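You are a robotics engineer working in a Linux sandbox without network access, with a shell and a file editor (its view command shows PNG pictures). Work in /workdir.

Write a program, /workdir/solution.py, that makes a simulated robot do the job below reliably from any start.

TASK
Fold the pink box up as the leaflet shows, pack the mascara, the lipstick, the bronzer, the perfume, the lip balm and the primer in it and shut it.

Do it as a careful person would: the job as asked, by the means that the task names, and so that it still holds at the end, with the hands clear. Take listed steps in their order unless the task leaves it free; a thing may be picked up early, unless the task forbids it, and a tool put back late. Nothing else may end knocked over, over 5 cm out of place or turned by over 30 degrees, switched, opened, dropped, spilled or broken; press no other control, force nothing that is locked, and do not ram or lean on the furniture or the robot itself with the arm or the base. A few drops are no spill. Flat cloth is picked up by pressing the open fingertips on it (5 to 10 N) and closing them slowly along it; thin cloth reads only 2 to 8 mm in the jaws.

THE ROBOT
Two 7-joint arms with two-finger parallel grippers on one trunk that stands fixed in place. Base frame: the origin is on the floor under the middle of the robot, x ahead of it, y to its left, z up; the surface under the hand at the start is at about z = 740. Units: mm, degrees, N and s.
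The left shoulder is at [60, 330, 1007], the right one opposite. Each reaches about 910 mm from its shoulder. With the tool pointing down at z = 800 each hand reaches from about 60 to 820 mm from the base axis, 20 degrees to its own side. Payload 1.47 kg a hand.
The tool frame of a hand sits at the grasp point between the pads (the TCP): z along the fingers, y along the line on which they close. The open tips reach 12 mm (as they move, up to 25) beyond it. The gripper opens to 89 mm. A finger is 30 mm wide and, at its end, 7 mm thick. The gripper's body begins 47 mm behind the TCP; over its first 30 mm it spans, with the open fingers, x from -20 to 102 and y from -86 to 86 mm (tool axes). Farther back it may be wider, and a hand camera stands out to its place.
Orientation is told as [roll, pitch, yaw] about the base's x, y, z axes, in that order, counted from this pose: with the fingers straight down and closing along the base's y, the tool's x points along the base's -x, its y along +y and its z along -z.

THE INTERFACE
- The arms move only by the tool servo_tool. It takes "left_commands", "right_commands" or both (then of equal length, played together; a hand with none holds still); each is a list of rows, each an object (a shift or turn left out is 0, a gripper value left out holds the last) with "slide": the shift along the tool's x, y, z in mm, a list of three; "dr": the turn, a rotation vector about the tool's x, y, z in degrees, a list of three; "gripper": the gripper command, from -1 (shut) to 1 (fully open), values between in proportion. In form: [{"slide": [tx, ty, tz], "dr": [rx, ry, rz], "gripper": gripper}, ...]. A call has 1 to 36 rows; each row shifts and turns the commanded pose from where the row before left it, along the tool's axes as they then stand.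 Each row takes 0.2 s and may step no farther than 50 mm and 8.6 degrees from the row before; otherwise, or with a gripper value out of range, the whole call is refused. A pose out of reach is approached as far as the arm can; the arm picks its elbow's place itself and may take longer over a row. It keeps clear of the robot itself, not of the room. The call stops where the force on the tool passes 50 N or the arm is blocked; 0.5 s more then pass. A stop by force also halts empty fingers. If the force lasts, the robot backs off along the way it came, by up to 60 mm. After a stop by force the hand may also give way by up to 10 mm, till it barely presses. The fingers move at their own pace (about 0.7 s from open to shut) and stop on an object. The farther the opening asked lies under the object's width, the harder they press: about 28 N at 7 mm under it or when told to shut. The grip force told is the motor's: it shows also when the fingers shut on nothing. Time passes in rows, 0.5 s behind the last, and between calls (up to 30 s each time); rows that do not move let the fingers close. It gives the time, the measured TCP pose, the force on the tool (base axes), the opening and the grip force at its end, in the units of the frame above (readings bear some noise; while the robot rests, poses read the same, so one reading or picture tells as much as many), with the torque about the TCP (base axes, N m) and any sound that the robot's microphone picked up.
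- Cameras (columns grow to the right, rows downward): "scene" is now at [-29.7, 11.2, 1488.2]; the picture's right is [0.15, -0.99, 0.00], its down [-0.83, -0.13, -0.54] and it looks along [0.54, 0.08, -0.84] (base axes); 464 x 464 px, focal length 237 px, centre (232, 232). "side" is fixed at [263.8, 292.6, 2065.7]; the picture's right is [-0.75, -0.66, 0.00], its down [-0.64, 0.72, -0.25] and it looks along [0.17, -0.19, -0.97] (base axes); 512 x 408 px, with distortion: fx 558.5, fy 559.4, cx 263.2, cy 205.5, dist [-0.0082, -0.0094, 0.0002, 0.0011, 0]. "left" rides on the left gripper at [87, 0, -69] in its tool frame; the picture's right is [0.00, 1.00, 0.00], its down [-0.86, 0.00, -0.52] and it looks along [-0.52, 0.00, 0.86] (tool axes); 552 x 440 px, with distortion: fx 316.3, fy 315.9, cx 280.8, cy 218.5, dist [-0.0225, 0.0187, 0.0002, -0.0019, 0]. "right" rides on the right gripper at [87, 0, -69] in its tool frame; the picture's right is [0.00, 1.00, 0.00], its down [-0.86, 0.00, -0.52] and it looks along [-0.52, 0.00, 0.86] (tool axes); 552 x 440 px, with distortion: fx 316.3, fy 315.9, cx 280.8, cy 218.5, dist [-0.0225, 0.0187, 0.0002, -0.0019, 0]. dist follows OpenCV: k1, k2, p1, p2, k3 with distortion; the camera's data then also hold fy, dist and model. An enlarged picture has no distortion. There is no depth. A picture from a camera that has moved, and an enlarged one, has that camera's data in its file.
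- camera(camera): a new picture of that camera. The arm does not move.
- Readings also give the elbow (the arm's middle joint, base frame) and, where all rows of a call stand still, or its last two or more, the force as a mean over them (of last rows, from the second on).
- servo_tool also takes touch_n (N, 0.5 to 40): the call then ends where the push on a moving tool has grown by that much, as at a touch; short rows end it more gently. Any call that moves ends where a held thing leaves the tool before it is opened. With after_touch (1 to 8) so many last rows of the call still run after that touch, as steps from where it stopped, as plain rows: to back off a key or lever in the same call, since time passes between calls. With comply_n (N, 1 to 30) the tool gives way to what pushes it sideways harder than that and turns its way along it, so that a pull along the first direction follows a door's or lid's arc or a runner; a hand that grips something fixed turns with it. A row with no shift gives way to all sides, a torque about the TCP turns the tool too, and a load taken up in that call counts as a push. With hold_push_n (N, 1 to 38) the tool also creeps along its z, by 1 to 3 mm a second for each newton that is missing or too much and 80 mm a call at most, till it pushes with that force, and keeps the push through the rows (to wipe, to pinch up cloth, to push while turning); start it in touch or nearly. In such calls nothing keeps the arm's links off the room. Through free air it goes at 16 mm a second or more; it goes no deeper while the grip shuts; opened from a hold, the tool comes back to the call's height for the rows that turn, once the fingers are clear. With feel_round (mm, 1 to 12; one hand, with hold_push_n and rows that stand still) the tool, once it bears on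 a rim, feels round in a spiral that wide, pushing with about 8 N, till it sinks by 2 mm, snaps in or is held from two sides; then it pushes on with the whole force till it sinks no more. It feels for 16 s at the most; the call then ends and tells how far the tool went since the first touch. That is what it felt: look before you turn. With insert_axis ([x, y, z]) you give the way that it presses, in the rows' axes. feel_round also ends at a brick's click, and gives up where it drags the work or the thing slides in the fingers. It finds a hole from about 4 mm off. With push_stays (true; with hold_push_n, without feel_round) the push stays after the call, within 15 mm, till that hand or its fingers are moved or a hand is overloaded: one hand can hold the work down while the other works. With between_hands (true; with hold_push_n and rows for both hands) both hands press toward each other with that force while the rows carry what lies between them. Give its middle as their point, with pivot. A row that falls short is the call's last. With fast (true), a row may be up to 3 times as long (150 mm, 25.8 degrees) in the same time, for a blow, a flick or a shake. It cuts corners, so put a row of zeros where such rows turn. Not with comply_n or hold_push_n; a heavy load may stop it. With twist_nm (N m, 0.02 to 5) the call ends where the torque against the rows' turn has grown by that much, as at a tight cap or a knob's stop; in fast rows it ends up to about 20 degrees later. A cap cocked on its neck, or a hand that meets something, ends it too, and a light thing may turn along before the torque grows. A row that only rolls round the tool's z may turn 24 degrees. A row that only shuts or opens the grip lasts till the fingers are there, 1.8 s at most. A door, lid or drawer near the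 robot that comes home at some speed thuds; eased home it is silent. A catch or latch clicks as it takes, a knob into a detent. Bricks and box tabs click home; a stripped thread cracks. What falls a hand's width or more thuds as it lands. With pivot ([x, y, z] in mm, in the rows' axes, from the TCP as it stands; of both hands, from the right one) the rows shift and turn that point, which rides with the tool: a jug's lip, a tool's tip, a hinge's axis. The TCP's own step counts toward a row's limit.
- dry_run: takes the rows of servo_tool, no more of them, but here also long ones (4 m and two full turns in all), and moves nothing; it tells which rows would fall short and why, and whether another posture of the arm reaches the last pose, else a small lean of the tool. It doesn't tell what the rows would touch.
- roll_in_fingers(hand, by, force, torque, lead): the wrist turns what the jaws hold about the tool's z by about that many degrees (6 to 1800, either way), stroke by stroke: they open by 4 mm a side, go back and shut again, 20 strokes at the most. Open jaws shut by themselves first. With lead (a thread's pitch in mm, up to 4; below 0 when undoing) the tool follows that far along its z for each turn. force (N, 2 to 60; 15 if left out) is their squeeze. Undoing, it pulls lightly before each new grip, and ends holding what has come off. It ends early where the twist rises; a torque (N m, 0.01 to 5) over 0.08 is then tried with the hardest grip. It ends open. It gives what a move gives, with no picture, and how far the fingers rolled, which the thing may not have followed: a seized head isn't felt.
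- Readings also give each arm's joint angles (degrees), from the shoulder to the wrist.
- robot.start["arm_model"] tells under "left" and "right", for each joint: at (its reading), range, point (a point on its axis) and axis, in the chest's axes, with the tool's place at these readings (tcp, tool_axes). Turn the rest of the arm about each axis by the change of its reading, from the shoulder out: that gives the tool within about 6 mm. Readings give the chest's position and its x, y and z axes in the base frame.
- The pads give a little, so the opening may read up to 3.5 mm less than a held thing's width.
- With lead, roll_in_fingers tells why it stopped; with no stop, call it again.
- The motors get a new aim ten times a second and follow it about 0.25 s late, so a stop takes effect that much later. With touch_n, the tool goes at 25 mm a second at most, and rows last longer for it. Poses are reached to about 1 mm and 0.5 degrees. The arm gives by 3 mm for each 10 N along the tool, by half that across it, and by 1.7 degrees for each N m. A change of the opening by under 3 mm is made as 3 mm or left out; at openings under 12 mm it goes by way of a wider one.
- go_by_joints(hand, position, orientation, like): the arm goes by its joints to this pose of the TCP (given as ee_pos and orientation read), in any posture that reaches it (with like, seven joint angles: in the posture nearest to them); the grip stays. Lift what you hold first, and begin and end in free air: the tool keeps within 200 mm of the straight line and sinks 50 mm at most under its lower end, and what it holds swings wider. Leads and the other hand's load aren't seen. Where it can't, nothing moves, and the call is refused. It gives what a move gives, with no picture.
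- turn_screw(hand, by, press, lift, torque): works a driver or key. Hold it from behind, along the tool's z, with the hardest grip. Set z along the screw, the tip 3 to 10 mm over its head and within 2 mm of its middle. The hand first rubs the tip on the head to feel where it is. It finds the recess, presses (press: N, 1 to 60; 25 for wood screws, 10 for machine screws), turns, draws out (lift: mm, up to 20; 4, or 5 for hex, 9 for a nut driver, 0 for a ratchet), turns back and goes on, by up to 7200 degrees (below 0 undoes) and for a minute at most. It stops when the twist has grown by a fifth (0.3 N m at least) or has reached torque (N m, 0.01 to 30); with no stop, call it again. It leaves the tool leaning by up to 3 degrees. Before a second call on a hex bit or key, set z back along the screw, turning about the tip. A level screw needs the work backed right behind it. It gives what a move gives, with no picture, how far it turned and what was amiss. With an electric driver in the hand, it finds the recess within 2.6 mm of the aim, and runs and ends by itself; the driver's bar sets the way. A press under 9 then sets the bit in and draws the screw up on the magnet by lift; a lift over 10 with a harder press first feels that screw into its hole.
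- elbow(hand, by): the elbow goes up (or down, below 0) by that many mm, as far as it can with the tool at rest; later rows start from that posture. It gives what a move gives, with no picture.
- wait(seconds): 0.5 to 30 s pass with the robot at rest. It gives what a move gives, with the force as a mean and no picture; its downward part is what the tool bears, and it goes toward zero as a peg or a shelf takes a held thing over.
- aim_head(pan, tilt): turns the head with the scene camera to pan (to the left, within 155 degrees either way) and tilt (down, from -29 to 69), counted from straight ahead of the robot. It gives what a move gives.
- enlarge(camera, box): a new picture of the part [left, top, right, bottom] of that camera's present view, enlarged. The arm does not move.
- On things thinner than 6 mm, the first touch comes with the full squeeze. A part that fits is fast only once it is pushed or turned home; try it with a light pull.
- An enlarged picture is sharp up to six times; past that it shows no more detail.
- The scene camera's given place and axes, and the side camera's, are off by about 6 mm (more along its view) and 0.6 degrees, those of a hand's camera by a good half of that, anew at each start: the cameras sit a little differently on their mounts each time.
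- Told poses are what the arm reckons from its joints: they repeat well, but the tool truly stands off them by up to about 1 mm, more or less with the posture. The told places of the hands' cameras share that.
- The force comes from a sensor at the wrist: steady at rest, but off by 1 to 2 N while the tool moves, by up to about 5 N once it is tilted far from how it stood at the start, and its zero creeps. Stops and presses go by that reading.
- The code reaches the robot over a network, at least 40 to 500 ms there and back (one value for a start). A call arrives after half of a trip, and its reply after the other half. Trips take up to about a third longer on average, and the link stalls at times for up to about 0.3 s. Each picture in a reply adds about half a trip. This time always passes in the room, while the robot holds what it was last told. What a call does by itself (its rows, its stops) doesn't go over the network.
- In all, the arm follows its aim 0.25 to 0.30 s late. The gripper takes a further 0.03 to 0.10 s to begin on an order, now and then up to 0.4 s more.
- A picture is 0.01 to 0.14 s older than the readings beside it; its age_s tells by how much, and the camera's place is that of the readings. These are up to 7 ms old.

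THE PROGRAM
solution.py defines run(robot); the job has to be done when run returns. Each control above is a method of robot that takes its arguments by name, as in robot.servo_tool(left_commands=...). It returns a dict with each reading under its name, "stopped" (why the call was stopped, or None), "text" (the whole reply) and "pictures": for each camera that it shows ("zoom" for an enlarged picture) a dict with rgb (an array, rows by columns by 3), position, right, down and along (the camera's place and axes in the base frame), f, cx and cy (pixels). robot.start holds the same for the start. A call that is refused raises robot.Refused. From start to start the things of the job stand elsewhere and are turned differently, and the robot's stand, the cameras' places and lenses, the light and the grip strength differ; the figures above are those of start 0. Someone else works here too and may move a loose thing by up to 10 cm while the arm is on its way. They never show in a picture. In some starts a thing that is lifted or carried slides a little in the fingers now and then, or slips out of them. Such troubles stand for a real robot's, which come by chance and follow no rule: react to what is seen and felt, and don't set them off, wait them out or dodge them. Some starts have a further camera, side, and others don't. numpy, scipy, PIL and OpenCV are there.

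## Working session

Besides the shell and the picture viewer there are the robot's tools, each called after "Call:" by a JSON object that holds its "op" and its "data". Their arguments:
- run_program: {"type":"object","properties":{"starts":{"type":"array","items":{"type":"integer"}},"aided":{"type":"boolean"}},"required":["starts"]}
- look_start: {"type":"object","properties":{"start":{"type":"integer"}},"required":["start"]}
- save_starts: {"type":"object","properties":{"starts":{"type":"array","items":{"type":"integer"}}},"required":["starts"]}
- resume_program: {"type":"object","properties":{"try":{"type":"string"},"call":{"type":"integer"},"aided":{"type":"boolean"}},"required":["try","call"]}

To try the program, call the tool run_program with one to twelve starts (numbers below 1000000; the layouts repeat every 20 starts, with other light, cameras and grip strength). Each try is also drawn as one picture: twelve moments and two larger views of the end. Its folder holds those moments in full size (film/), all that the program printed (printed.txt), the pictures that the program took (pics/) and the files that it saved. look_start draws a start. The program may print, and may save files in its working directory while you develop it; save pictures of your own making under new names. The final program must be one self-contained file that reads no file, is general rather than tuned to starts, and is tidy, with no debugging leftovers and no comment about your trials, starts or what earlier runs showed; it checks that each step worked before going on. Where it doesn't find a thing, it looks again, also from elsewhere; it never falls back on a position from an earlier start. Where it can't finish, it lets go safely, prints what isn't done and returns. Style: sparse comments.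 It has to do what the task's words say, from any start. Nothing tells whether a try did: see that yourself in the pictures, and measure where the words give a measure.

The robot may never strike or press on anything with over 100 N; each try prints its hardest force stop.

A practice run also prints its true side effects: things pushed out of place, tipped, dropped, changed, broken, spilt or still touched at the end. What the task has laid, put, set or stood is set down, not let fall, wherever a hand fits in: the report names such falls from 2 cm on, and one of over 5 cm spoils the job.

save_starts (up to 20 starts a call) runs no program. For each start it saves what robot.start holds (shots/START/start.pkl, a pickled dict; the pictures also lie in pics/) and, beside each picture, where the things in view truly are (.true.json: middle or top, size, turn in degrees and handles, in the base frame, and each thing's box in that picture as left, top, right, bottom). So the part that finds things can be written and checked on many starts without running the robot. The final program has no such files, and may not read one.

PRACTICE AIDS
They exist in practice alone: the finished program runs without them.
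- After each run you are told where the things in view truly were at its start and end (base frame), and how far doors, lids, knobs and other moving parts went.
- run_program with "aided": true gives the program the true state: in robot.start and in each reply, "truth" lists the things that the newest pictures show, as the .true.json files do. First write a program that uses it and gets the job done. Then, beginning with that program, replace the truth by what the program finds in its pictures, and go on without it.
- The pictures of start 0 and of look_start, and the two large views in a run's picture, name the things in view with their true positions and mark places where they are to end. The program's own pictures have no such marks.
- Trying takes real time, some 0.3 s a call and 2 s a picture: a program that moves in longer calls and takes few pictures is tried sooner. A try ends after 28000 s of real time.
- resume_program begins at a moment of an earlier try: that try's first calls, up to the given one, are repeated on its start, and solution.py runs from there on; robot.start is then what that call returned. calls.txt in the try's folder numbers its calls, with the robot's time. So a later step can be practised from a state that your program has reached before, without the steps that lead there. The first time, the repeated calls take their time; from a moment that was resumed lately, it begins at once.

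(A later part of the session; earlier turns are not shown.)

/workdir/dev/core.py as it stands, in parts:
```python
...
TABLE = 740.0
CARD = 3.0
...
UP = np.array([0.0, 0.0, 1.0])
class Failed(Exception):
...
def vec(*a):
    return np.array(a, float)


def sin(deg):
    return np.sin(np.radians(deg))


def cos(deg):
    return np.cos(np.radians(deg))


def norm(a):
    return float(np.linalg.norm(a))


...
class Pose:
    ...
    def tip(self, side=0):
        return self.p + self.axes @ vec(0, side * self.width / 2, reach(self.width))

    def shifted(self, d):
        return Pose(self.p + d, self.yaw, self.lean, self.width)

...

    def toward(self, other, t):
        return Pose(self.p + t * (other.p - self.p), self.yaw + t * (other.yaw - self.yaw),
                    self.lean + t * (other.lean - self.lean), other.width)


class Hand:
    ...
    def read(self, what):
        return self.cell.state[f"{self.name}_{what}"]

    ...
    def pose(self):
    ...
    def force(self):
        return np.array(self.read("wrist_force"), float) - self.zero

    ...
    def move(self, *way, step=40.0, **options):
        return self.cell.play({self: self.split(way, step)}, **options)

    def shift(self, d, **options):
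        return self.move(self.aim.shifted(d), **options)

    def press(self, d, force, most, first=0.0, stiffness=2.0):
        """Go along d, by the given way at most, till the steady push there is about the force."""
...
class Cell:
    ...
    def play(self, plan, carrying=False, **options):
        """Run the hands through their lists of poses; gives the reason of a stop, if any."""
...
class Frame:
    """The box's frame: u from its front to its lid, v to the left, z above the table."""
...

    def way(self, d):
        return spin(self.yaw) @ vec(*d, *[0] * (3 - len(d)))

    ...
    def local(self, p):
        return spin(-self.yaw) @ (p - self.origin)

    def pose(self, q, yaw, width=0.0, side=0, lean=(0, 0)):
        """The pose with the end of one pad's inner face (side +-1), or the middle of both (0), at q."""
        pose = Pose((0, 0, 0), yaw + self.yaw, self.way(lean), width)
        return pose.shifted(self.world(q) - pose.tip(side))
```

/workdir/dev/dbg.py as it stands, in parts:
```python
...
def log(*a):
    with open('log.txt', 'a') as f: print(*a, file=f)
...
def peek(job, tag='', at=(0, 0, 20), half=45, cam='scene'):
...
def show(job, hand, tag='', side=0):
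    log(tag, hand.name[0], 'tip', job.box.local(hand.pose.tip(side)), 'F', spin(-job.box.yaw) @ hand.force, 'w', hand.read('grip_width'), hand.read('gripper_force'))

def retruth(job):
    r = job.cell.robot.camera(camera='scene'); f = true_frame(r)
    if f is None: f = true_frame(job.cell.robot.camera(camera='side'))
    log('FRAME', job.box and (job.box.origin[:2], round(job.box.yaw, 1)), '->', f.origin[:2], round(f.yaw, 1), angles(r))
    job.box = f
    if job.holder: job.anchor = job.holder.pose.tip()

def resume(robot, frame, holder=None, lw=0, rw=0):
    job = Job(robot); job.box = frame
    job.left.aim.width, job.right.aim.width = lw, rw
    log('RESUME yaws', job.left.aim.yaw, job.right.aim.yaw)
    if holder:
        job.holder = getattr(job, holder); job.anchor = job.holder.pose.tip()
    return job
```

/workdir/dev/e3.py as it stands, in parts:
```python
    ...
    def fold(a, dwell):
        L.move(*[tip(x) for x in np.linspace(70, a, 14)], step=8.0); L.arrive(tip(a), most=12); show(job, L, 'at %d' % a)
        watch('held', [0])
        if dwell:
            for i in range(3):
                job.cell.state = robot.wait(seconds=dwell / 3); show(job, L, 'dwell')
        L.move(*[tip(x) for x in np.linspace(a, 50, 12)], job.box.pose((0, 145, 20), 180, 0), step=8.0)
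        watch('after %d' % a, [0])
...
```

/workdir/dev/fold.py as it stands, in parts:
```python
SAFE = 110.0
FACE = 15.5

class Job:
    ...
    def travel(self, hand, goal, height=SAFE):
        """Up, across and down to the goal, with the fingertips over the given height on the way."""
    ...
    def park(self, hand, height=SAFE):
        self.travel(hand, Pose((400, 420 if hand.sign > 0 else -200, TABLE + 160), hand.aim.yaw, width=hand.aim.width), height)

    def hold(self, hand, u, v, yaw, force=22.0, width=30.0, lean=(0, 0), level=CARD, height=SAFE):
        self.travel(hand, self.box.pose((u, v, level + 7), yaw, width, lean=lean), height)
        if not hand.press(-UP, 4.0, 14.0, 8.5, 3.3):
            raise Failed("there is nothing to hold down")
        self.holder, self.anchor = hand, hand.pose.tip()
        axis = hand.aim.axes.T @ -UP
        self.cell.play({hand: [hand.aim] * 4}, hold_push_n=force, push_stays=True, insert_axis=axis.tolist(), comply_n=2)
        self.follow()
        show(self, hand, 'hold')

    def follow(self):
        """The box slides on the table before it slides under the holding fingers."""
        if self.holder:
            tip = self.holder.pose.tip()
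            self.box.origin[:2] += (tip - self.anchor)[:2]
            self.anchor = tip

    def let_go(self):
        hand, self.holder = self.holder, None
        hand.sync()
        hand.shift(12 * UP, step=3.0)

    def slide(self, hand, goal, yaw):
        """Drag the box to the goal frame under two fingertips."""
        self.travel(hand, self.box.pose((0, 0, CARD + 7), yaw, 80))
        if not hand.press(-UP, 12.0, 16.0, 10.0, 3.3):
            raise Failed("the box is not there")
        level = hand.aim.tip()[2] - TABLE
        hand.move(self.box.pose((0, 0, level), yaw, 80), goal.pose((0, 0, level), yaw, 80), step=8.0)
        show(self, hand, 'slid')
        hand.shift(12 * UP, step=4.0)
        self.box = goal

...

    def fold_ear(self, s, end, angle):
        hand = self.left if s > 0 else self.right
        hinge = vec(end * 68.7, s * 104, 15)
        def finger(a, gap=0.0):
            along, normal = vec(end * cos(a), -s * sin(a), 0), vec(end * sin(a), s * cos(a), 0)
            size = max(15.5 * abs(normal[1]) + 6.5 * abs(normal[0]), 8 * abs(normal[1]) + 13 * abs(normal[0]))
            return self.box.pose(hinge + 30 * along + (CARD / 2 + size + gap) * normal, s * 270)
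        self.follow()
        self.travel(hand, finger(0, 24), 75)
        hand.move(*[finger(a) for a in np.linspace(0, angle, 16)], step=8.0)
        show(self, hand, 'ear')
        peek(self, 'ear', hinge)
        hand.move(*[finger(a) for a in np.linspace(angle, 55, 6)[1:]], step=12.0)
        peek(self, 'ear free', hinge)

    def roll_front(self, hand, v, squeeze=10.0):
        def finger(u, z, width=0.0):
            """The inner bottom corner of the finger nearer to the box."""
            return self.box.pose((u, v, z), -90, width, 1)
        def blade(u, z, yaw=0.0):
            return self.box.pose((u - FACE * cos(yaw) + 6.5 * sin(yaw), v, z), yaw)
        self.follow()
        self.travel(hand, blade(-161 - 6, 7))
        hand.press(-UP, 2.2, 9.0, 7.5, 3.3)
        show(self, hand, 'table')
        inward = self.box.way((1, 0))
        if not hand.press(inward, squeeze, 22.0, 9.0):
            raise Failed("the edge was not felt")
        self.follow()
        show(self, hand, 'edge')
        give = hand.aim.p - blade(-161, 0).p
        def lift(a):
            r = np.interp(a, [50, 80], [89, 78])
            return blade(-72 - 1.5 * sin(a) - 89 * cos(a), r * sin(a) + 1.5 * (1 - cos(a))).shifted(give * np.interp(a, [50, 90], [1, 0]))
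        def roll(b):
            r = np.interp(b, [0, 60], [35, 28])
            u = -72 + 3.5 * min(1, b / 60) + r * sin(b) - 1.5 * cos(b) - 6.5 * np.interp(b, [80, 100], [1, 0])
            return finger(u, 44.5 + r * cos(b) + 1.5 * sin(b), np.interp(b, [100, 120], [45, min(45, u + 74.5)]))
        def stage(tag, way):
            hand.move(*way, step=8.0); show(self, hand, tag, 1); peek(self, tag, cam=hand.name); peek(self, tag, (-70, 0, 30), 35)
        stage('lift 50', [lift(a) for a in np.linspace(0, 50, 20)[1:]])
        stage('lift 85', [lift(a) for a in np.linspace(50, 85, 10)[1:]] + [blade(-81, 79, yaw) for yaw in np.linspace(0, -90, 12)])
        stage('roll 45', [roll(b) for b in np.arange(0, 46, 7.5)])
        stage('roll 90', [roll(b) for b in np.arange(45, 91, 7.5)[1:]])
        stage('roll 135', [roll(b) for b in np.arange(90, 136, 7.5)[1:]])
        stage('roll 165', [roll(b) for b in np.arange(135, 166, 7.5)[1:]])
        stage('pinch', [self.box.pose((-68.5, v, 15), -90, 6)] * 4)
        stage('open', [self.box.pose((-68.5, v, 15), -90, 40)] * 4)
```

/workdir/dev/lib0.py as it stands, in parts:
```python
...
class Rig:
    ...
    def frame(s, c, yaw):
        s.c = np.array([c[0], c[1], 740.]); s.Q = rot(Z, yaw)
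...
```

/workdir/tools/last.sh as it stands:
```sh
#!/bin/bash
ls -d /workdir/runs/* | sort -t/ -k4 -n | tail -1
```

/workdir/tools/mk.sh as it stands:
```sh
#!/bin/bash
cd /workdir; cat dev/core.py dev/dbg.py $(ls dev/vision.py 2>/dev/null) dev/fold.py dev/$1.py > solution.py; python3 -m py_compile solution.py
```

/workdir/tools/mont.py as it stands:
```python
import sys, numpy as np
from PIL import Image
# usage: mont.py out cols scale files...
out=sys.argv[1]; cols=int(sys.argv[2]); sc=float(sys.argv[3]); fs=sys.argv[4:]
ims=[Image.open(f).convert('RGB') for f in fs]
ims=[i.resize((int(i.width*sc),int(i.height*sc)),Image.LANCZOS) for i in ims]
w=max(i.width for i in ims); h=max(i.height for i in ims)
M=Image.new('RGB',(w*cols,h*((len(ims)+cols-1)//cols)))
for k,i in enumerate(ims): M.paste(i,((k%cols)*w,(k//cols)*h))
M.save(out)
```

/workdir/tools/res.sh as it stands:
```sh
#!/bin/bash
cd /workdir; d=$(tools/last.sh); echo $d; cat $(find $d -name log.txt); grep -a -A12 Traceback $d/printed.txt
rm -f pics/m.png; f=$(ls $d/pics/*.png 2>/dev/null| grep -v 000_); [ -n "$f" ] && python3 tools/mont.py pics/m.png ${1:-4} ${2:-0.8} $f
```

```bash
cd /workdir && tools/res.sh 4 0.85
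```

```text
/workdir/runs/024_start0
RESUME yaws 268.2 -271.79982546685324
table r tip [-182.   -20.4   -2.4] F [ 0.  -0.3 -0.1] w 0.0 22.8
edge r tip [-175.5  -22.3   -4.3] F [-9.5 -3.3  0.5] w 0.0 22.3
lift 50 r tip [-141.5  -21.2   67.5] F [-6.  -3.4  3.7] w 0.0 21.2
SEE lift 50 t=169 bwall=0 fwall=38 innerwall=12 Lbear=66 Lfear=68 Lside=69 Rfear=68 walltop=14 [([383.0, 209.0, 741.0], -91.0, 0)]
SEE lift 50 t=169 bwall=0 fwall=38 innerwall=12 Lbear=66 Lfear=68 Lside=69 Rfear=68 walltop=14 [([383.0, 209.0, 741.0], -91.0, 0)]
lift 85 r tip [-88.2 -19.   78.8] F [-1.3 -0.2  0.5] w 0.0 22.4
SEE lift 85 t=174 bwall=0 fwall=82 innerwall=5 Lbear=66 Lfear=86 Lside=66 Rfear=86 walltop=6 [([383.0, 209.0, 741.0], -91.0, 0)]
SEE lift 85 t=174 bwall=0 fwall=82 innerwall=5 Lbear=66 Lfear=86 Lside=66 Rfear=86 walltop=6 [([383.0, 209.0, 741.0], -91.0, 0)]
roll 45 r tip [-56.4 -18.2  68.9] F [-1.8 -0.4  3.4] w 44.9 0.0
SEE roll 45 t=176 bwall=0 fwall=98 innerwall=10 Lbear=66 Lfear=109 Lside=66 Rfear=110 walltop=12 [([383.0, 209.0, 741.0], -91.0, 0)]
SEE roll 45 t=176 bwall=0 fwall=98 innerwall=10 Lbear=66 Lfear=109 Lside=66 Rfear=110 walltop=12 [([383.0, 209.0, 741.0], -91.0, 0)]
roll 90 r tip [-43.2 -17.9  50. ] F [-2.   0.5  5.2] w 46.3 0.0
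SEE roll 90 t=178 bwall=0 fwall=100 innerwall=12 Lbear=66 Lfear=119 Lside=64 Rfear=119 walltop=15 [([383.0, 209.0, 741.0], -91.0, 0)]
SEE roll 90 t=178 bwall=0 fwall=100 innerwall=12 Lbear=66 Lfear=119 Lside=64 Rfear=119 walltop=15 [([383.0, 209.0, 741.0], -91.0, 0)]
roll 135 r tip [-39.3 -17.6  34.7] F [ 3.4 -2.6 12.3] w 30.7 7.7
SEE roll 135 t=180 bwall=0 fwall=100 innerwall=14 Lbear=66 Lfear=118 Lside=62 Rfear=118 walltop=28 [([383.0, 209.0, 741.0], -91.0, 0)]
SEE roll 135 t=180 bwall=0 fwall=100 innerwall=14 Lbear=66 Lfear=118 Lside=62 Rfear=118 walltop=28 [([383.0, 209.0, 741.0], -91.0, 0)]
roll 165 r tip [-44.7 -16.7  31.6] F [ 3.6 -2.9 15.8] w 30.0 19.9
SEE roll 165 t=182 bwall=0 fwall=96 innerwall=15 Lbear=66 Lfear=117 Lside=65 Rfear=117 walltop=40 [([383.0, 209.0, 741.0], -91.0, 0)]
SEE roll 165 t=182 bwall=0 fwall=96 innerwall=15 Lbear=66 Lfear=117 Lside=65 Rfear=117 walltop=40 [([383.0, 209.0, 741.0], -91.0, 0)]
pinch r tip [-45.2 -15.8  30. ] F [ 4.1 -2.8 19.2] w 30.0 19.0
SEE pinch t=183 bwall=0 fwall=96 innerwall=14 Lbear=66 Lfear=118 Lside=65 Rfear=118 walltop=41 [([382.0, 209.0, 741.0], -91.0, 0)]
SEE pinch t=183 bwall=0 fwall=96 innerwall=14 Lbear=66 Lfear=118 Lside=65 Rfear=118 walltop=41 [([382.0, 209.0, 741.0], -91.0, 0)]
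open r tip [-41.8 -16.   25.4] F [ 3.3  2.9 10.5] w 44.4 3.3
SEE open t=186 bwall=0 fwall=96 innerwall=15 Lbear=66 Lfear=121 Lside=67 Rfear=121 walltop=46 [([382.0, 209.0, 741.0], -91.0, 0)]
SEE open t=186 bwall=0 fwall=96 innerwall=15 Lbear=66 Lfear=121 Lside=67 Rfear=121 walltop=46 [([382.0, 209.0, 741.0], -91.0, 0)]
```

View /workdir/pics/m.png

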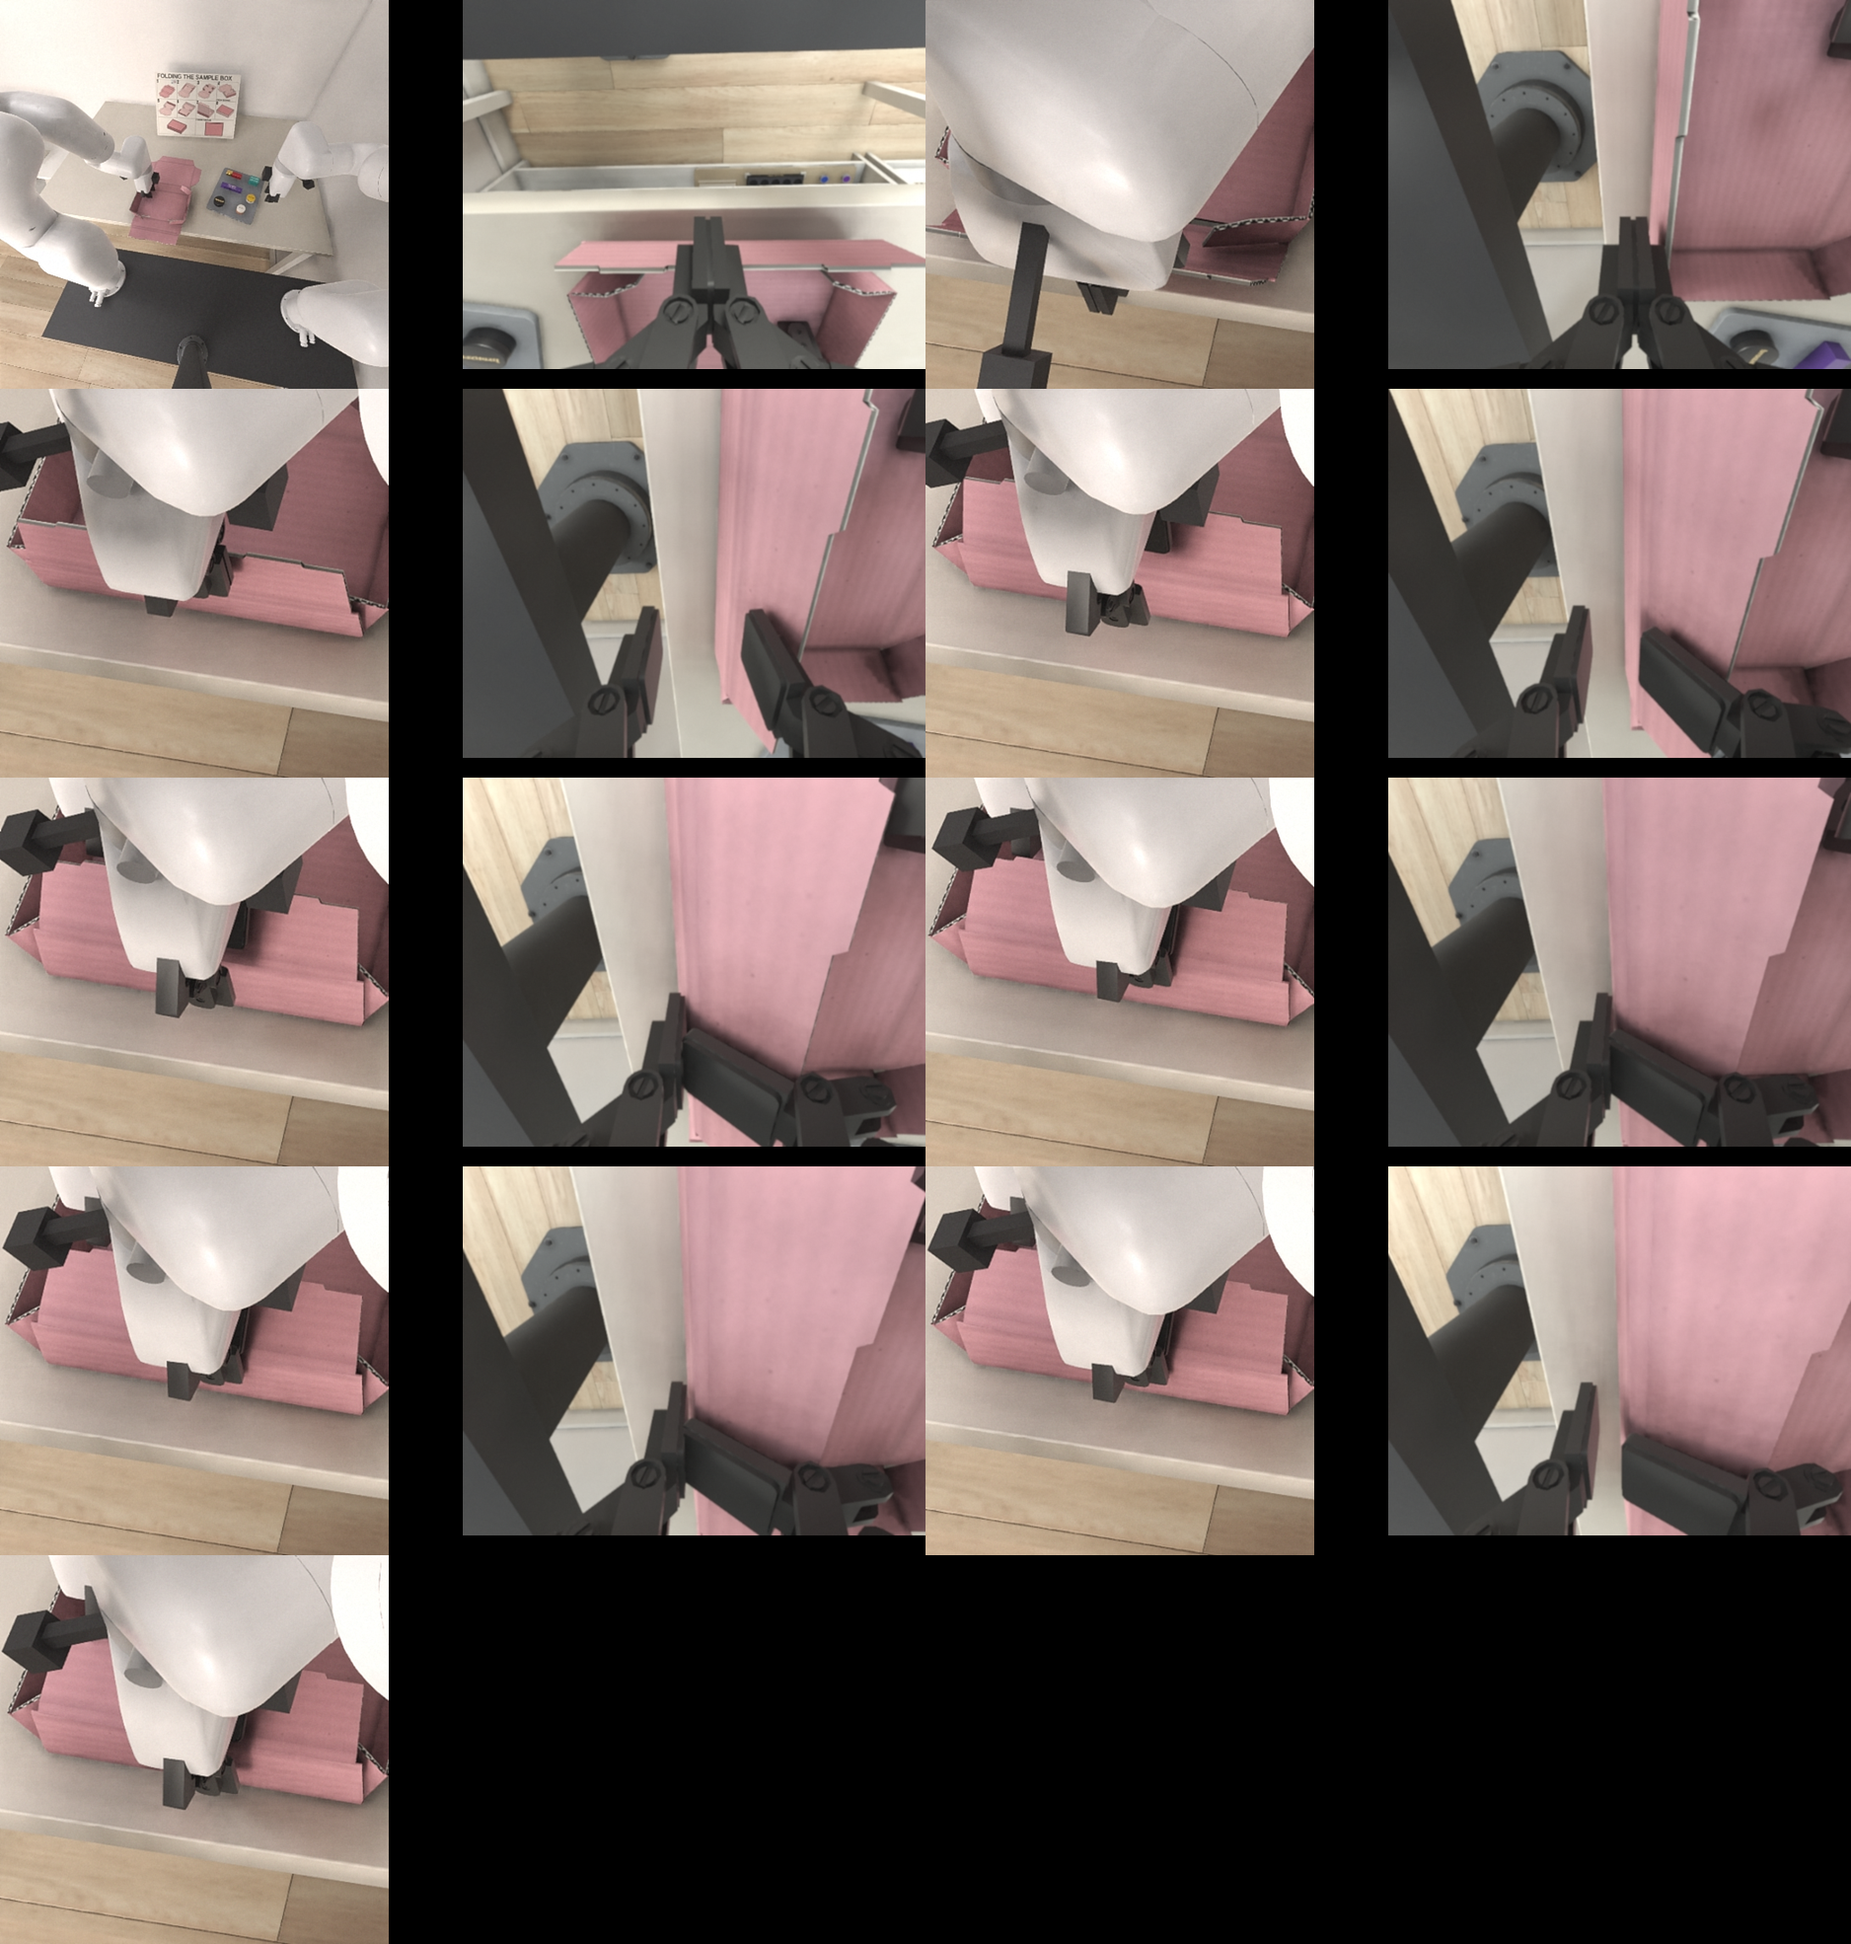

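```bash
cd /workdir && python3 - <<'E'
s=open('dev/fold.py').read()
a=s.index("        def roll(b):"); 
s=s[:a]+'''        def roll(b):
            lean = np.interp(b, [0, 40, 90, 130], [0, 20, 15, 0])
            along, normal = vec(sin(b), 0, cos(b)), vec(-cos(b), 0, sin(b))
            across = abs(cos(b + lean))
            size = max(6.5 * across, 13 * across - 8 * sin(b + lean))
            pivot = vec(np.interp(b, [0, 30, 70, 130], [-72, -65, -65, -69]), v, 44.5)
            return self.box.pose(pivot + np.interp(b, [0, 60, 120], [34, 32, 31]) * along + (CARD / 2 + size) * normal, -90, lean=(-lean, 0))
        def stage(tag, way):
            hand.move(*way, step=8.0); self.follow(); show(self, hand, tag); peek(self, tag, cam=hand.name)
        stage('lift 85', [lift(a) for a in np.linspace(0, 85, 24)[1:]] + [blade(-83, 79, yaw) for yaw in np.linspace(0, -90, 12)])
        for b0, b1 in ((0, 45), (45, 70), (70, 95), (95, 120), (120, 140), (140, 155)):
            stage('roll %d' % b1, [roll(b) for b in np.arange(b0, b1 + 1, 5.0)])
        stage('back', [roll(b) for b in np.arange(150, -1, -10.0)] + [blade(-110, 90, -90)])
        peek(self, 'end', (-70, 0, 30), 45)
'''
s=s.replace("hand.press(-UP, 2.2, 9.0, 7.5, 3.3)","hand.press(-UP, 2.2, 8.0, 7.5, 3.3)")
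open('dev/fold.py','w').write(s)
E
cat > dev/e6.py <<'E'

def run(robot):
    job = resume(robot, Frame(376, 209, -1.8), 'left', 30, 0)
    L, R = job.left, job.right
    job.let_go(); job.hold(L, 42, 25, 180, 26, 60, height=70); retruth(job)
    job.travel(R, job.box.pose((-170, -200, 130), 0, 0))
    job.roll_front(R, -20)
E
tools/mk.sh e6
```

```text
(no output)
```

Call:
{"op": "resume_program", "data": {"try": "020_start0", "call": 78, "aided": true}}

```text
start 0: the program crashed; ended at 180 s after 19 calls; force stops 0; side effects: sample box is still touched; sample box inner is still touched; picture: runs/025_start0/film.png
truly, at the start (base frame, mm): pink box middle [430.0, 180.0, 741.0], turned -91.0 degrees; mascara middle [505.0, -78.0, 757.0], turned -105.0 degrees; pink box inside top [431.0, 180.0, 743.0], turned -91.0 degrees; lipstick middle [582.0, -86.0, 758.0], turned -105.0 degrees; bronzer middle [425.0, -30.0, 757.0], turned -105.0 degrees; perfume middle [558.0, -177.0, 761.0], turned -105.0 degrees; lip balm middle [460.0, -163.0, 758.0], turned -105.0 degrees; primer middle [398.0, -122.0, 760.0], turned -105.0 degrees; pink box right side middle [428.0, 57.0, 741.0], turned to 0.0 degrees (shut 90.0, open 0.0); pink box back wall middle [523.0, 179.0, 741.0], turned to -0.0 degrees (shut 90.0, open 0.0); pink box right back ear middle [521.0, 56.0, 741.0], turned to 0.0 degrees (shut 90.0, open 0.0); pink box front wall middle [336.0, 181.0, 741.0], turned to -0.0 degrees (shut 90.0, open 0.0); pink box right front ear middle [333.0, 58.0, 741.0], turned to 0.0 degrees (shut 90.0, open 0.0); pink box wall top middle [311.0, 181.0, 741.0], turned to -0.0 degrees (shut 90.0, open 0.0); small work board middle [486.0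, -104.0, 744.0], turned -105.0 degrees; pink box inner wall middle [287.0, 181.0, 741.0], turned to -0.0 degrees (shut 90.0, open 0.0)
truly, at the end (base frame, mm): pink box middle [380.0, 209.0, 741.0], turned -92.0 degrees; mascara middle [505.0, -78.0, 757.0], turned -105.0 degrees; pink box inside top [381.0, 209.0, 743.0], turned -92.0 degrees; lipstick middle [582.0, -86.0, 758.0], turned -105.0 degrees; bronzer middle [425.0, -30.0, 757.0], turned -105.0 degrees; perfume middle [558.0, -177.0, 761.0], turned -105.0 degrees; lip balm middle [460.0, -163.0, 758.0], turned -105.0 degrees; primer middle [398.0, -122.0, 760.0], turned -105.0 degrees; pink box inner wall middle [280.0, 212.0, 806.0], turned to 9.4 degrees (shut 90.0, open 0.0); pink box back wall middle [473.0, 206.0, 741.0], turned to 0.0 degrees (shut 90.0, open 0.0); pink box wall top middle [285.0, 211.0, 782.0], turned to 10.6 degrees (shut 90.0, open 0.0); pink box left back ear middle [460.0, 296.0, 770.0], turned to 66.4 degrees (shut 90.0, open 0.0); pink box front wall middle [297.0, 211.0, 760.0], turned to 59.3 degrees (shut 90.0, open 0.0); pink box left side middle [383.0, 319.0, 761.0], turned to 66.4 degrees (shut 90.0, open 0.0); pink box right front ear middle [302.0, 125.0, 772.0], turned to 74.6 degrees (shut 90.0, open 0.0); pink box right back ear middle [454.0, 118.0, 770.0], turned to 68.3 degrees (shut 90.0, open 0.0)
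truly, parts that move: pink box right side turns from 90 (shut) to 0 (open) degrees: 0 at the start, 0 to 69.5 on the way, 69.5 at the end; pink box back wall turns from 90 (shut) to 0 (open) degrees: -0 at the start, -0 to -0 on the way, 0 at the end; pink box right back ear turns from 90 (shut) to 0 (open) degrees: 0 at the start, 0 to 68.3 on the way, 68.3 at the end; pink box front wall turns from 90 (shut) to 0 (open) degrees: -0 at the start, -0 to 59.3 on the way, 59.3 at the end; pink box right front ear turns from 90 (shut) to 0 (open) degrees: 0 at the start, 0 to 74.6 on the way, 74.6 at the end; pink box wall top turns from 90 (shut) to 0 (open) degrees: -0 at the start, -1 to 10.6 on the way, 10.6 at the end; pink box inner wall turns from 90 (shut) to 0 (open) degrees: -0 at the start, -0.6 to 9.4 on the way, 9.4 at the end; pink box left back ear turns from 90 (shut) to 0 (open) degrees: 66.4 at the start, 66.4 to 66.4 on the way, 66.4 at the end
Traceback (most recent call last):
  File "solution.py", line 406, in run
    job.roll_front(R, -20)
    ~~~~~~~~~~~~~~^^^^^^^^
  File "solution.py", line 395, in roll_front
    stage('lift 85', [lift(a) for a in np.linspace(0, 85, 24)[1:]] + [blade(-83, 79, yaw) for yaw in np.linspace(0, -90, 12)])
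    ~~~~~^^^^^^^^^^^^^^^^^^^^^^^^^^^^^^^^^^^^^^^^^^^^^^^^^^^^^^^^^^^^^^^^^^^^^^^^^^^^^^^^^^^^^^^^^^^^^^^^^^^^^^^^^^^^^^^^^^^^^
  File "solution.py", line 394, in stage
    hand.move(*way, step=8.0); self.follow(); show(self, hand, tag); peek(self, tag, cam=hand.name)
    ~~~~~~~~~^^^^^^^^^^^^^^^^
  File "solution.py", line 126, in move
    return self.cell.play({self: self.split(way, step)}, **options)
           ~~~~~~~~~~~~~~^^^^^^^^^^^^^^^^^^^^^^^^^^^^^^^^^^^^^^^^^^
  File "solution.py", line 175, in play
    raise Failed("a pose is out of reach")
<run_path>.Failed: a pose is out of reach
```

```bash
cd /workdir && tools/res.sh 4 0.7
```

```text
/workdir/runs/025_start0
RESUME yaws 268.2 -271.79982546685324
   # stopped in row 3 (left hand): the held thing left the tool; the commanded pose is now the measured one
hold l tip [42.4 24.6  1.8] F [-3.7  0.4 23.4] w 62.4 8.4
FRAME (array([376.3, 208.6]), -1.8) -> [377. 209.] -1.8 bwall=0 fwall=0 Lbear=66 Lfear=68 Lside=69 lid=-0 Rbear=68 Rside=70
table r tip [-183.9  -19.     0.4] F [ 0.1 -0.2  0.1] w 0.0 23.1
edge r tip [-178.3  -19.9   -1.4] F [-9.6 -2.3  0.1] w 0.0 22.1
   # right hand out of reach, approached as far as the arm can: row 20 (row 20: the arm would meet the other arm; short by 5.0 mm and 0.0 degrees)
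Traceback (most recent call last):
  File "solution.py", line 406, in run
    job.roll_front(R, -20)
    ~~~~~~~~~~~~~~^^^^^^^^
  File "solution.py", line 395, in roll_front
    stage('lift 85', [lift(a) for a in np.linspace(0, 85, 24)[1:]] + [blade(-83, 79, yaw) for yaw in np.linspace(0, -90, 12)])
    ~~~~~^^^^^^^^^^^^^^^^^^^^^^^^^^^^^^^^^^^^^^^^^^^^^^^^^^^^^^^^^^^^^^^^^^^^^^^^^^^^^^^^^^^^^^^^^^^^^^^^^^^^^^^^^^^^^^^^^^^^^
  File "solution.py", line 394, in stage
    hand.move(*way, step=8.0); self.follow(); show(self, hand, tag); peek(self, tag, cam=hand.name)
```

```bash
cd /workdir && python3 - <<'E'
s=open('dev/fold.py').read()
s=s[:s.index("    def roll_front(")]
s+='''    def roll_front(self, squeeze=10.0):
        hand, other = self.left, self.right
        def blade(u, v, z, yaw=180.0):
            return self.box.pose((u - FACE * abs(cos(yaw)) - 6.5 * abs(sin(yaw)), v, z), yaw)
        self.follow()
        self.travel(hand, blade(-161 - 6, 25, 7))
        hand.press(-UP, 2.2, 8.0, 7.5, 3.3)
        show(self, hand, 'table')
        inward = self.box.way((1, 0))
        if not hand.press(inward, squeeze, 22.0, 9.0):
            raise Failed("the edge was not felt")
        self.follow()
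        show(self, hand, 'edge')
        give = hand.aim.p - blade(-161, 25, 0).p
        def lift(a):
            r = np.interp(a, [45, 65], [89, 76])
            v, yaw = np.interp(a, [65, 88], [25, 65]), np.interp(a, [65, 80], [180, 270])
            return blade(-72 - 1.5 * sin(a) - 89 * cos(a) - np.interp(a, [65, 80], [0, 3]), v, r * sin(a) + 1.5 * (1 - cos(a)), yaw).shifted(give * np.interp(a, [45, 70], [1, 0]))
        def roll(b):
            along, normal = vec(sin(b), 0, cos(b)), vec(-cos(b), 0, sin(b))
            size = max(6.5 * abs(cos(b)), 13 * cos(b) - 8 * sin(b))
            pivot = vec(np.interp(b, [0, 30, 70, 130], [-72, -65, -65, -69]), 65, 44.5)
            return self.box.pose(pivot + 31 * along + (CARD / 2 + size) * normal, 270)
        def stage(tag, way, hand=hand):
            hand.move(*way, step=8.0); self.follow(); show(self, hand, tag); peek(self, tag, cam=hand.name)
        stage('lift 88', [lift(a) for a in np.linspace(0, 88, 28)[1:]])
        for b0, b1 in ((0, 45), (45, 70), (70, 95), (95, 115)):
            stage('roll %d' % b1, [roll(b) for b in np.arange(b0, b1 + 1, 5.0)])
        if STOP: return

    def lock_front(self):
        hand, other = self.left, self.right
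        def stage(tag, way, hand=hand):
            hand.move(*way, step=8.0); self.follow(); show(self, hand, tag); peek(self, tag, cam=hand.name)
        def jaw(b, width=None):
            u, z = -68.5 + 30 * sin(b) - 1.5 * cos(b), 44.5 + 30 * cos(b) + 1.5 * sin(b)
            return self.box.pose((u, -62, z), -270, width or u + 74.5, -1)
        self.let_go(); peek(self, 'free', cam='left'); show(self, hand, 'free')
        self.travel(other, jaw(112, 52).shifted(6 * UP), 70)
        stage('land', [jaw(112, 52), jaw(120, 42), jaw(125)], other)
        stage('leave', [hand.aim.shifted(60 * UP), hand.aim.shifted(60 * UP + self.box.way((0, 100)))])
        stage('jaw 150', [jaw(b) for b in np.arange(130, 151, 5)], other)
        stage('jaw 170', [jaw(b) for b in np.arange(155, 171, 5)], other)
        stage('pinch', [self.box.pose((-68.5, -62, 15), -270, 6)] * 4, other)
        stage('open', [self.box.pose((-68.5, -62, 15), -270, 40)] * 4, other)
        peek(self, 'end', (-70, 0, 30), 45)
STOP = True
'''
s=s.replace("force=22.0, width=30.0","force=32.0, width=0.0")
s=s.replace("yaw, 80)","yaw, 88)")
open('dev/fold.py','w').write(s)
E
cat > dev/e6.py <<'E'

def run(robot):
    job = resume(robot, Frame(376, 210, -1.8), 'right', 0, 30)
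    L, R = job.left, job.right
    job.park(L); job.let_go(); job.park(R)
    job.slide(L, Frame(420, 230, 15), 180); retruth(job)
    job.slide(L, Frame(450, 205, 0), 180); retruth(job)
    job.travel(L, job.box.pose((-170, 60, 120), 180, 0))
    job.hold(R, 52, -45, -270); retruth(job)
    job.roll_front()
E
tools/mk.sh e6
```

```text
(no output)
```

Call:
{"op": "resume_program", "data": {"try": "019_start0", "call": 69, "aided": true}}

```text
start 0: the program ran to its end; ended at 200 s after 46 calls; force stops 0; side effects: sample box is still touched; picture: runs/026_start0/film.png
truly, at the start (base frame, mm): pink box middle [430.0, 180.0, 741.0], turned -91.0 degrees; mascara middle [505.0, -78.0, 757.0], turned -105.0 degrees; pink box inside top [431.0, 180.0, 743.0], turned -91.0 degrees; lipstick middle [582.0, -86.0, 758.0], turned -105.0 degrees; bronzer middle [425.0, -30.0, 757.0], turned -105.0 degrees; perfume middle [558.0, -177.0, 761.0], turned -105.0 degrees; lip balm middle [460.0, -163.0, 758.0], turned -105.0 degrees; primer middle [398.0, -122.0, 760.0], turned -105.0 degrees; pink box right side middle [428.0, 57.0, 741.0], turned to 0.0 degrees (shut 90.0, open 0.0); pink box back wall middle [523.0, 179.0, 741.0], turned to -0.0 degrees (shut 90.0, open 0.0); pink box right back ear middle [521.0, 56.0, 741.0], turned to 0.0 degrees (shut 90.0, open 0.0); pink box front wall middle [336.0, 181.0, 741.0], turned to -0.0 degrees (shut 90.0, open 0.0); pink box right front ear middle [333.0, 58.0, 741.0], turned to 0.0 degrees (shut 90.0, open 0.0); pink box wall top middle [311.0, 181.0, 741.0], turned to -0.0 degrees (shut 90.0, open 0.0); small work board middle [486.0, -104.0, 744.0], turned -105.0 degrees; pink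 box inner wall middle [287.0, 181.0, 741.0], turned to -0.0 degrees (shut 90.0, open 0.0)
truly, at the end (base frame, mm): pink box middle [454.0, 212.0, 741.0], turned -88.0 degrees; mascara middle [505.0, -78.0, 757.0], turned -105.0 degrees; pink box inside top [456.0, 212.0, 743.0], turned -88.0 degrees; lipstick middle [582.0, -86.0, 758.0], turned -105.0 degrees; bronzer middle [425.0, -30.0, 757.0], turned -105.0 degrees; perfume middle [558.0, -177.0, 761.0], turned -105.0 degrees; lip balm middle [460.0, -163.0, 758.0], turned -105.0 degrees; primer middle [398.0, -122.0, 760.0], turned -105.0 degrees; pink box right back ear middle [535.0, 127.0, 769.0], turned to 68.1 degrees (shut 90.0, open 0.0); pink box left front ear middle [372.0, 295.0, 770.0], turned to 67.6 degrees (shut 90.0, open 0.0); pink box back wall middle [547.0, 216.0, 742.0], turned to 0.0 degrees (shut 90.0, open 0.0); pink box left side middle [450.0, 321.0, 762.0], turned to 69.4 degrees (shut 90.0, open 0.0); pink box right side middle [458.0, 103.0, 762.0], turned to 69.5 degrees (shut 90.0, open 0.0); pink box front wall middle [361.0, 209.0, 742.0], turned to 0.4 degrees (shut 90.0, open 0.0); pink box wall top middle [336.0, 208.0, 742.0], turned to -0.1 degrees (shut 90.0, open 0.0); pink box left back ear middle [529.0, 303.0, 769.0], turned to 66.2 degrees (shut 90.0, open 0.0)
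truly, parts that move: pink box right side turns from 90 (shut) to 0 (open) degrees: 0 at the start, 0 to 69.5 on the way, 69.5 at the end; pink box back wall turns from 90 (shut) to 0 (open) degrees: -0 at the start, -0 to -0 on the way, 0 at the end; pink box right back ear turns from 90 (shut) to 0 (open) degrees: 0 at the start, 0 to 68.3 on the way, 68.1 at the end; pink box front wall turns from 90 (shut) to 0 (open) degrees: -0 at the start, -0 to 0.4 on the way, 0.4 at the end; pink box right front ear turns from 90 (shut) to 0 (open) degrees: 0 at the start, 0 to 68 on the way, 67.8 at the end; pink box wall top turns from 90 (shut) to 0 (open) degrees: -0 at the start, -0.1 to -0 on the way, -0.1 at the end; pink box inner wall turns from 90 (shut) to 0 (open) degrees: -0 at the start, -0 to 0.1 on the way, 0.1 at the end; pink box left front ear turns from 90 (shut) to 0 (open) degrees: 67.9 at the start, 67.6 to 67.9 on the way, 67.6 at the end
```

```bash
cd /workdir && tools/res.sh 4 0.7
```

```text
/workdir/runs/026_start0
RESUME yaws 268.2 -271.79999999999995
   # stopped in row 3 (right hand): the held thing left the tool; the commanded pose is now the measured one
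slid l tip [44.1 20.9  0.2] F [-2.4 -0.5  6.2] w 88.8 3.0
   # stopped in row 3 (left hand): the held thing left the tool; the commanded pose is now the measured one
FRAME (array([420., 230.]), 15.0) -> [415. 223.] 6.9 bwall=-0 fwall=0 Lbear=66 Lfear=68 Lside=69 Rbear=68 Rfear=68 Rside=70
slid l tip [ 32.3 -22.2   0.8] F [-2.6  1.8  8.3] w 89.3 4.5
   # stopped in row 3 (left hand): the held thing left the tool; the commanded pose is now the measured one
FRAME (array([450., 205.]), 0.0) -> [449. 207.] 2.2 bwall=-0 fwall=0 Lbear=66 Lfear=68 Lside=69 Rbear=68 Rfear=68 Rside=70
hold r tip [ 52.2 -44.5   2.2] F [-5.2 -4.8 28.8] w 0.0 22.0
FRAME (array([451.8, 209.8]), 2.2) -> [451. 210.] 2.2 bwall=0 Lbear=66 Lfear=68 lid=-0 Rbear=68 Rfear=68 Rlidwing=0 Rside=70
table l tip [-181.6   25.3   -0.4] F [ 0.2 -1.1  2.3] w 0.0 22.9
edge l tip [-177.2   25.1   -0.3] F [-10.8  -0.9   8.4] w 0.0 22.3
lift 88 l tip [-86.9  64.8  76.9] F [-0.1 -0.2  0.1] w 0.0 22.5
SEE lift 88 t=192 bwall=0 fwall=0 innerwall=0 Lfear=68 Lside=69 Rbear=68 Rside=70 walltop=-0 [([454.0, 212.0, 741.0], -88.0, 0)]
roll 45 l tip [-47.2  65.   70.7] F [-0.1 -0.1  0.2] w 0.0 23.0
SEE roll 45 t=195 bwall=0 fwall=0 Lbear=66 Lfear=68 Lside=69 Rbear=68 Rside=70 walltop=-0 [([454.0, 212.0, 741.0], -88.0, 0)]
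roll 70 l tip [-37.2  66.2  58. ] F [-0.1 -0.4  0.2] w 0.0 22.9
SEE roll 70 t=197 bwall=0 fwall=0 Lbear=66 Lfear=68 Lside=69 Rbear=68 Rside=70 walltop=-0 [([454.0, 212.0, 741.0], -88.0, 0)]
roll 95 l tip [-35.6  65.7  43.4] F [ 0.1 -0.1  0.4] w 0.0 22.5
SEE roll 95 t=198 bwall=0 fwall=0 Lbear=66 Lfear=68 Lside=69 Rbear=68 Rside=70 walltop=-0 [([454.0, 212.0, 741.0], -88.0, 0)]
roll 115 l tip [-37.6  65.2  34.7] F [ 0.1 -0.2  0.3] w 0.0 22.8
SEE roll 115 t=200 bwall=0 fwall=0 Lbear=66 Lfear=68 Lside=69 Rbear=68 Rside=70 walltop=-0 [([454.0, 212.0, 741.0], -88.0, 0)]
```

```bash
cd /workdir && python3 - <<'E'
s=open('dev/fold.py').read()
a=s.index("    def slide("); b=s.index("    def fold_ear(")
s=s[:a]+'''    def slide(self, way):
        """Drag the flat blank through the frames, with a hand on each side wall."""
        hands = (self.left, self.right)
        def on(frame, hand, z):
            return frame.pose((0, hand.sign * 120, z), hand.sign * 180)
        level = {}
        for hand in hands:
            self.travel(hand, on(self.box, hand, CARD + 7))
        for hand in hands:
            if not hand.press(-UP, 4.0, 14.0, 8.5, 3.3):
                raise Failed("the blank is not there")
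            level[hand] = hand.pose.tip()[2] - TABLE - 3.5
        plan, last = {hand: [on(self.box, hand, level[hand])] * 3 for hand in hands}, self.box
        for goal in way:
            n = int(1 + (norm(goal.origin - last.origin) + 2.2 * abs(goal.yaw - last.yaw)) // 9)
            for t in np.linspace(0, 1, n + 1)[1:]:
                for hand in hands:
                    plan[hand].append(on(last.toward(goal, t), hand, level[hand]))
            last = goal
        self.cell.play(plan)
        for hand in hands: show(self, hand, 'slid')
        self.cell.play({hand: [on(last, hand, z) for z in (3, 8, 30)] for hand in hands})
        self.box = last

    def raise_edge(self, hand, hinge, out, length, yaw, squeeze=12.0):
        """Raise a flat panel to 45 degrees by friction on its cut edge. Gives how the fingers' leading corner is placed from there on."""
        hinge, out = vec(*hinge, 0), vec(*out, 0)
        def corner(r, z, yaw=yaw):
            across = abs(out @ vec(cos(yaw), sin(yaw), 0))
            return self.box.pose(hinge + out * (r + FACE * across + PAD * np.sqrt(1 - across ** 2)) + z * UP, yaw)
        for attempt in range(3):
            self.follow()
            self.travel(hand, corner(length + 6, 7), SAFE if attempt == 0 else 60)
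            hand.press(-UP, 2.0, 9.0, 7.0, 3.3)
            show(self, hand, 'table')
            inward = -self.box.way(out)
            hand.shift(9 * inward, step=2.5)
            for _ in range(8):
                down = max(0.0, hand.force[2])
                missing = squeeze + 3 * attempt + hand.force @ inward + 0.7 * down
                if missing < 1.5:
                    break
                hand.shift(min(4.0, missing / 2.2) * inward + max(0.0, down - 2.0) / 4.5 * UP, step=2.0)
            self.follow()
            show(self, hand, 'edge')
            felt = (self.box.local(hand.pose.tip()) - hinge) @ out - FACE - length
            log('felt', felt)
            if abs(felt) < 7:
                give = hand.aim.p - corner(length + felt, 0).p
                hand.move(*[corner(felt + length * cos(a), length * sin(a)).shifted(give) for a in np.linspace(0, 45, 6 + int(length / 6))[1:]])
                show(self, hand, 'lifted')
                if norm(hand.force) > 1.8:
                    return lambda r, z, yaw=yaw, slack=0.0: corner(r + felt, z, yaw).shifted(give * slack)
            hand.shift(10 * UP - 10 * inward, step=5.0)
        raise Failed("a panel would not come up")

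    def crease(self, hand, hinge, out, length, yaw, angle, squeeze=12.0):
        """Raise a flat panel and bend it over to the angle, as it springs back by half."""
        corner = self.raise_edge(hand, hinge, out, length, yaw, squeeze)
        def behind(a):
            r = np.interp(a, [50, 90], [length, length - 12])
            z = r * sin(a) + CARD / 2 * (1 - cos(a))
            return corner((z * cos(a) / sin(a) if a > 90 else length * cos(a)) + CARD / 2 * sin(a), z, slack=np.interp(a, [50, 90], [1, 0]))
        hand.move(*[behind(a) for a in np.arange(50, angle + 1, 5)], step=8.0)
        show(self, hand, 'over'); peek(self, 'over', (*hinge, 10))
        hand.move(*[behind(a) for a in np.linspace(angle, 90, 6)[1:]], corner(25, length - 12), step=8.0)
        peek(self, 'free', (*hinge, 10))

'''+s[b:]
a=s.index("    def roll_front("); b=s.index("        def roll(b):")
s=s[:a]+'''    def roll_front(self):
        hand = self.left
        corner = self.raise_edge(hand, (-72, 25), (-1, 0), 89.0, 180, 10.0)
        def lift(a):
            z = np.interp(a, [45, 65], [89, 76]) * sin(a) + CARD / 2 * (1 - cos(a))
            pose = corner(89 * cos(a) + np.interp(a, [65, 80], [1.5, 4.5]), z, np.interp(a, [65, 80], [180, 270]), np.interp(a, [45, 70], [1, 0]))
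            return pose.shifted(self.box.way((0, np.interp(a, [65, 88], [0, 40]))))
'''+s[b:]
s=s.replace("np.linspace(0, 88, 28)[1:]","np.linspace(45, 88, 15)[1:]").replace("FACE = 15.5","FACE, PAD = 15.5, 6.5")
open('dev/fold.py','w').write(s)
s=open('dev/core.py').read()
s=s.replace('''    def way(self, d):''','''    def toward(self, other, t):
        return Frame(*(self.origin + t * (other.origin - self.origin))[:2], self.yaw + t * (other.yaw - self.yaw))

    def way(self, d):''')
open('dev/core.py','w').write(s)
E
grep -n camera runs/026_start0/calls.txt | tail -8
cat > dev/e6.py <<'E'

def run(robot):
    job = resume(robot, Frame(451, 210, 2.2), 'right', 0, 0)
    L, R = job.left, job.right
    job.roll_front()
E
tools/mk.sh e6
```

```text
83:83 148.6 s camera
93:93 161.6 s camera
99:99 173.7 s camera
107:107 192.1 s camera
109:109 194.8 s camera
111:111 196.7 s camera
113:113 198.5 s camera
115:115 200.2 s camera
```

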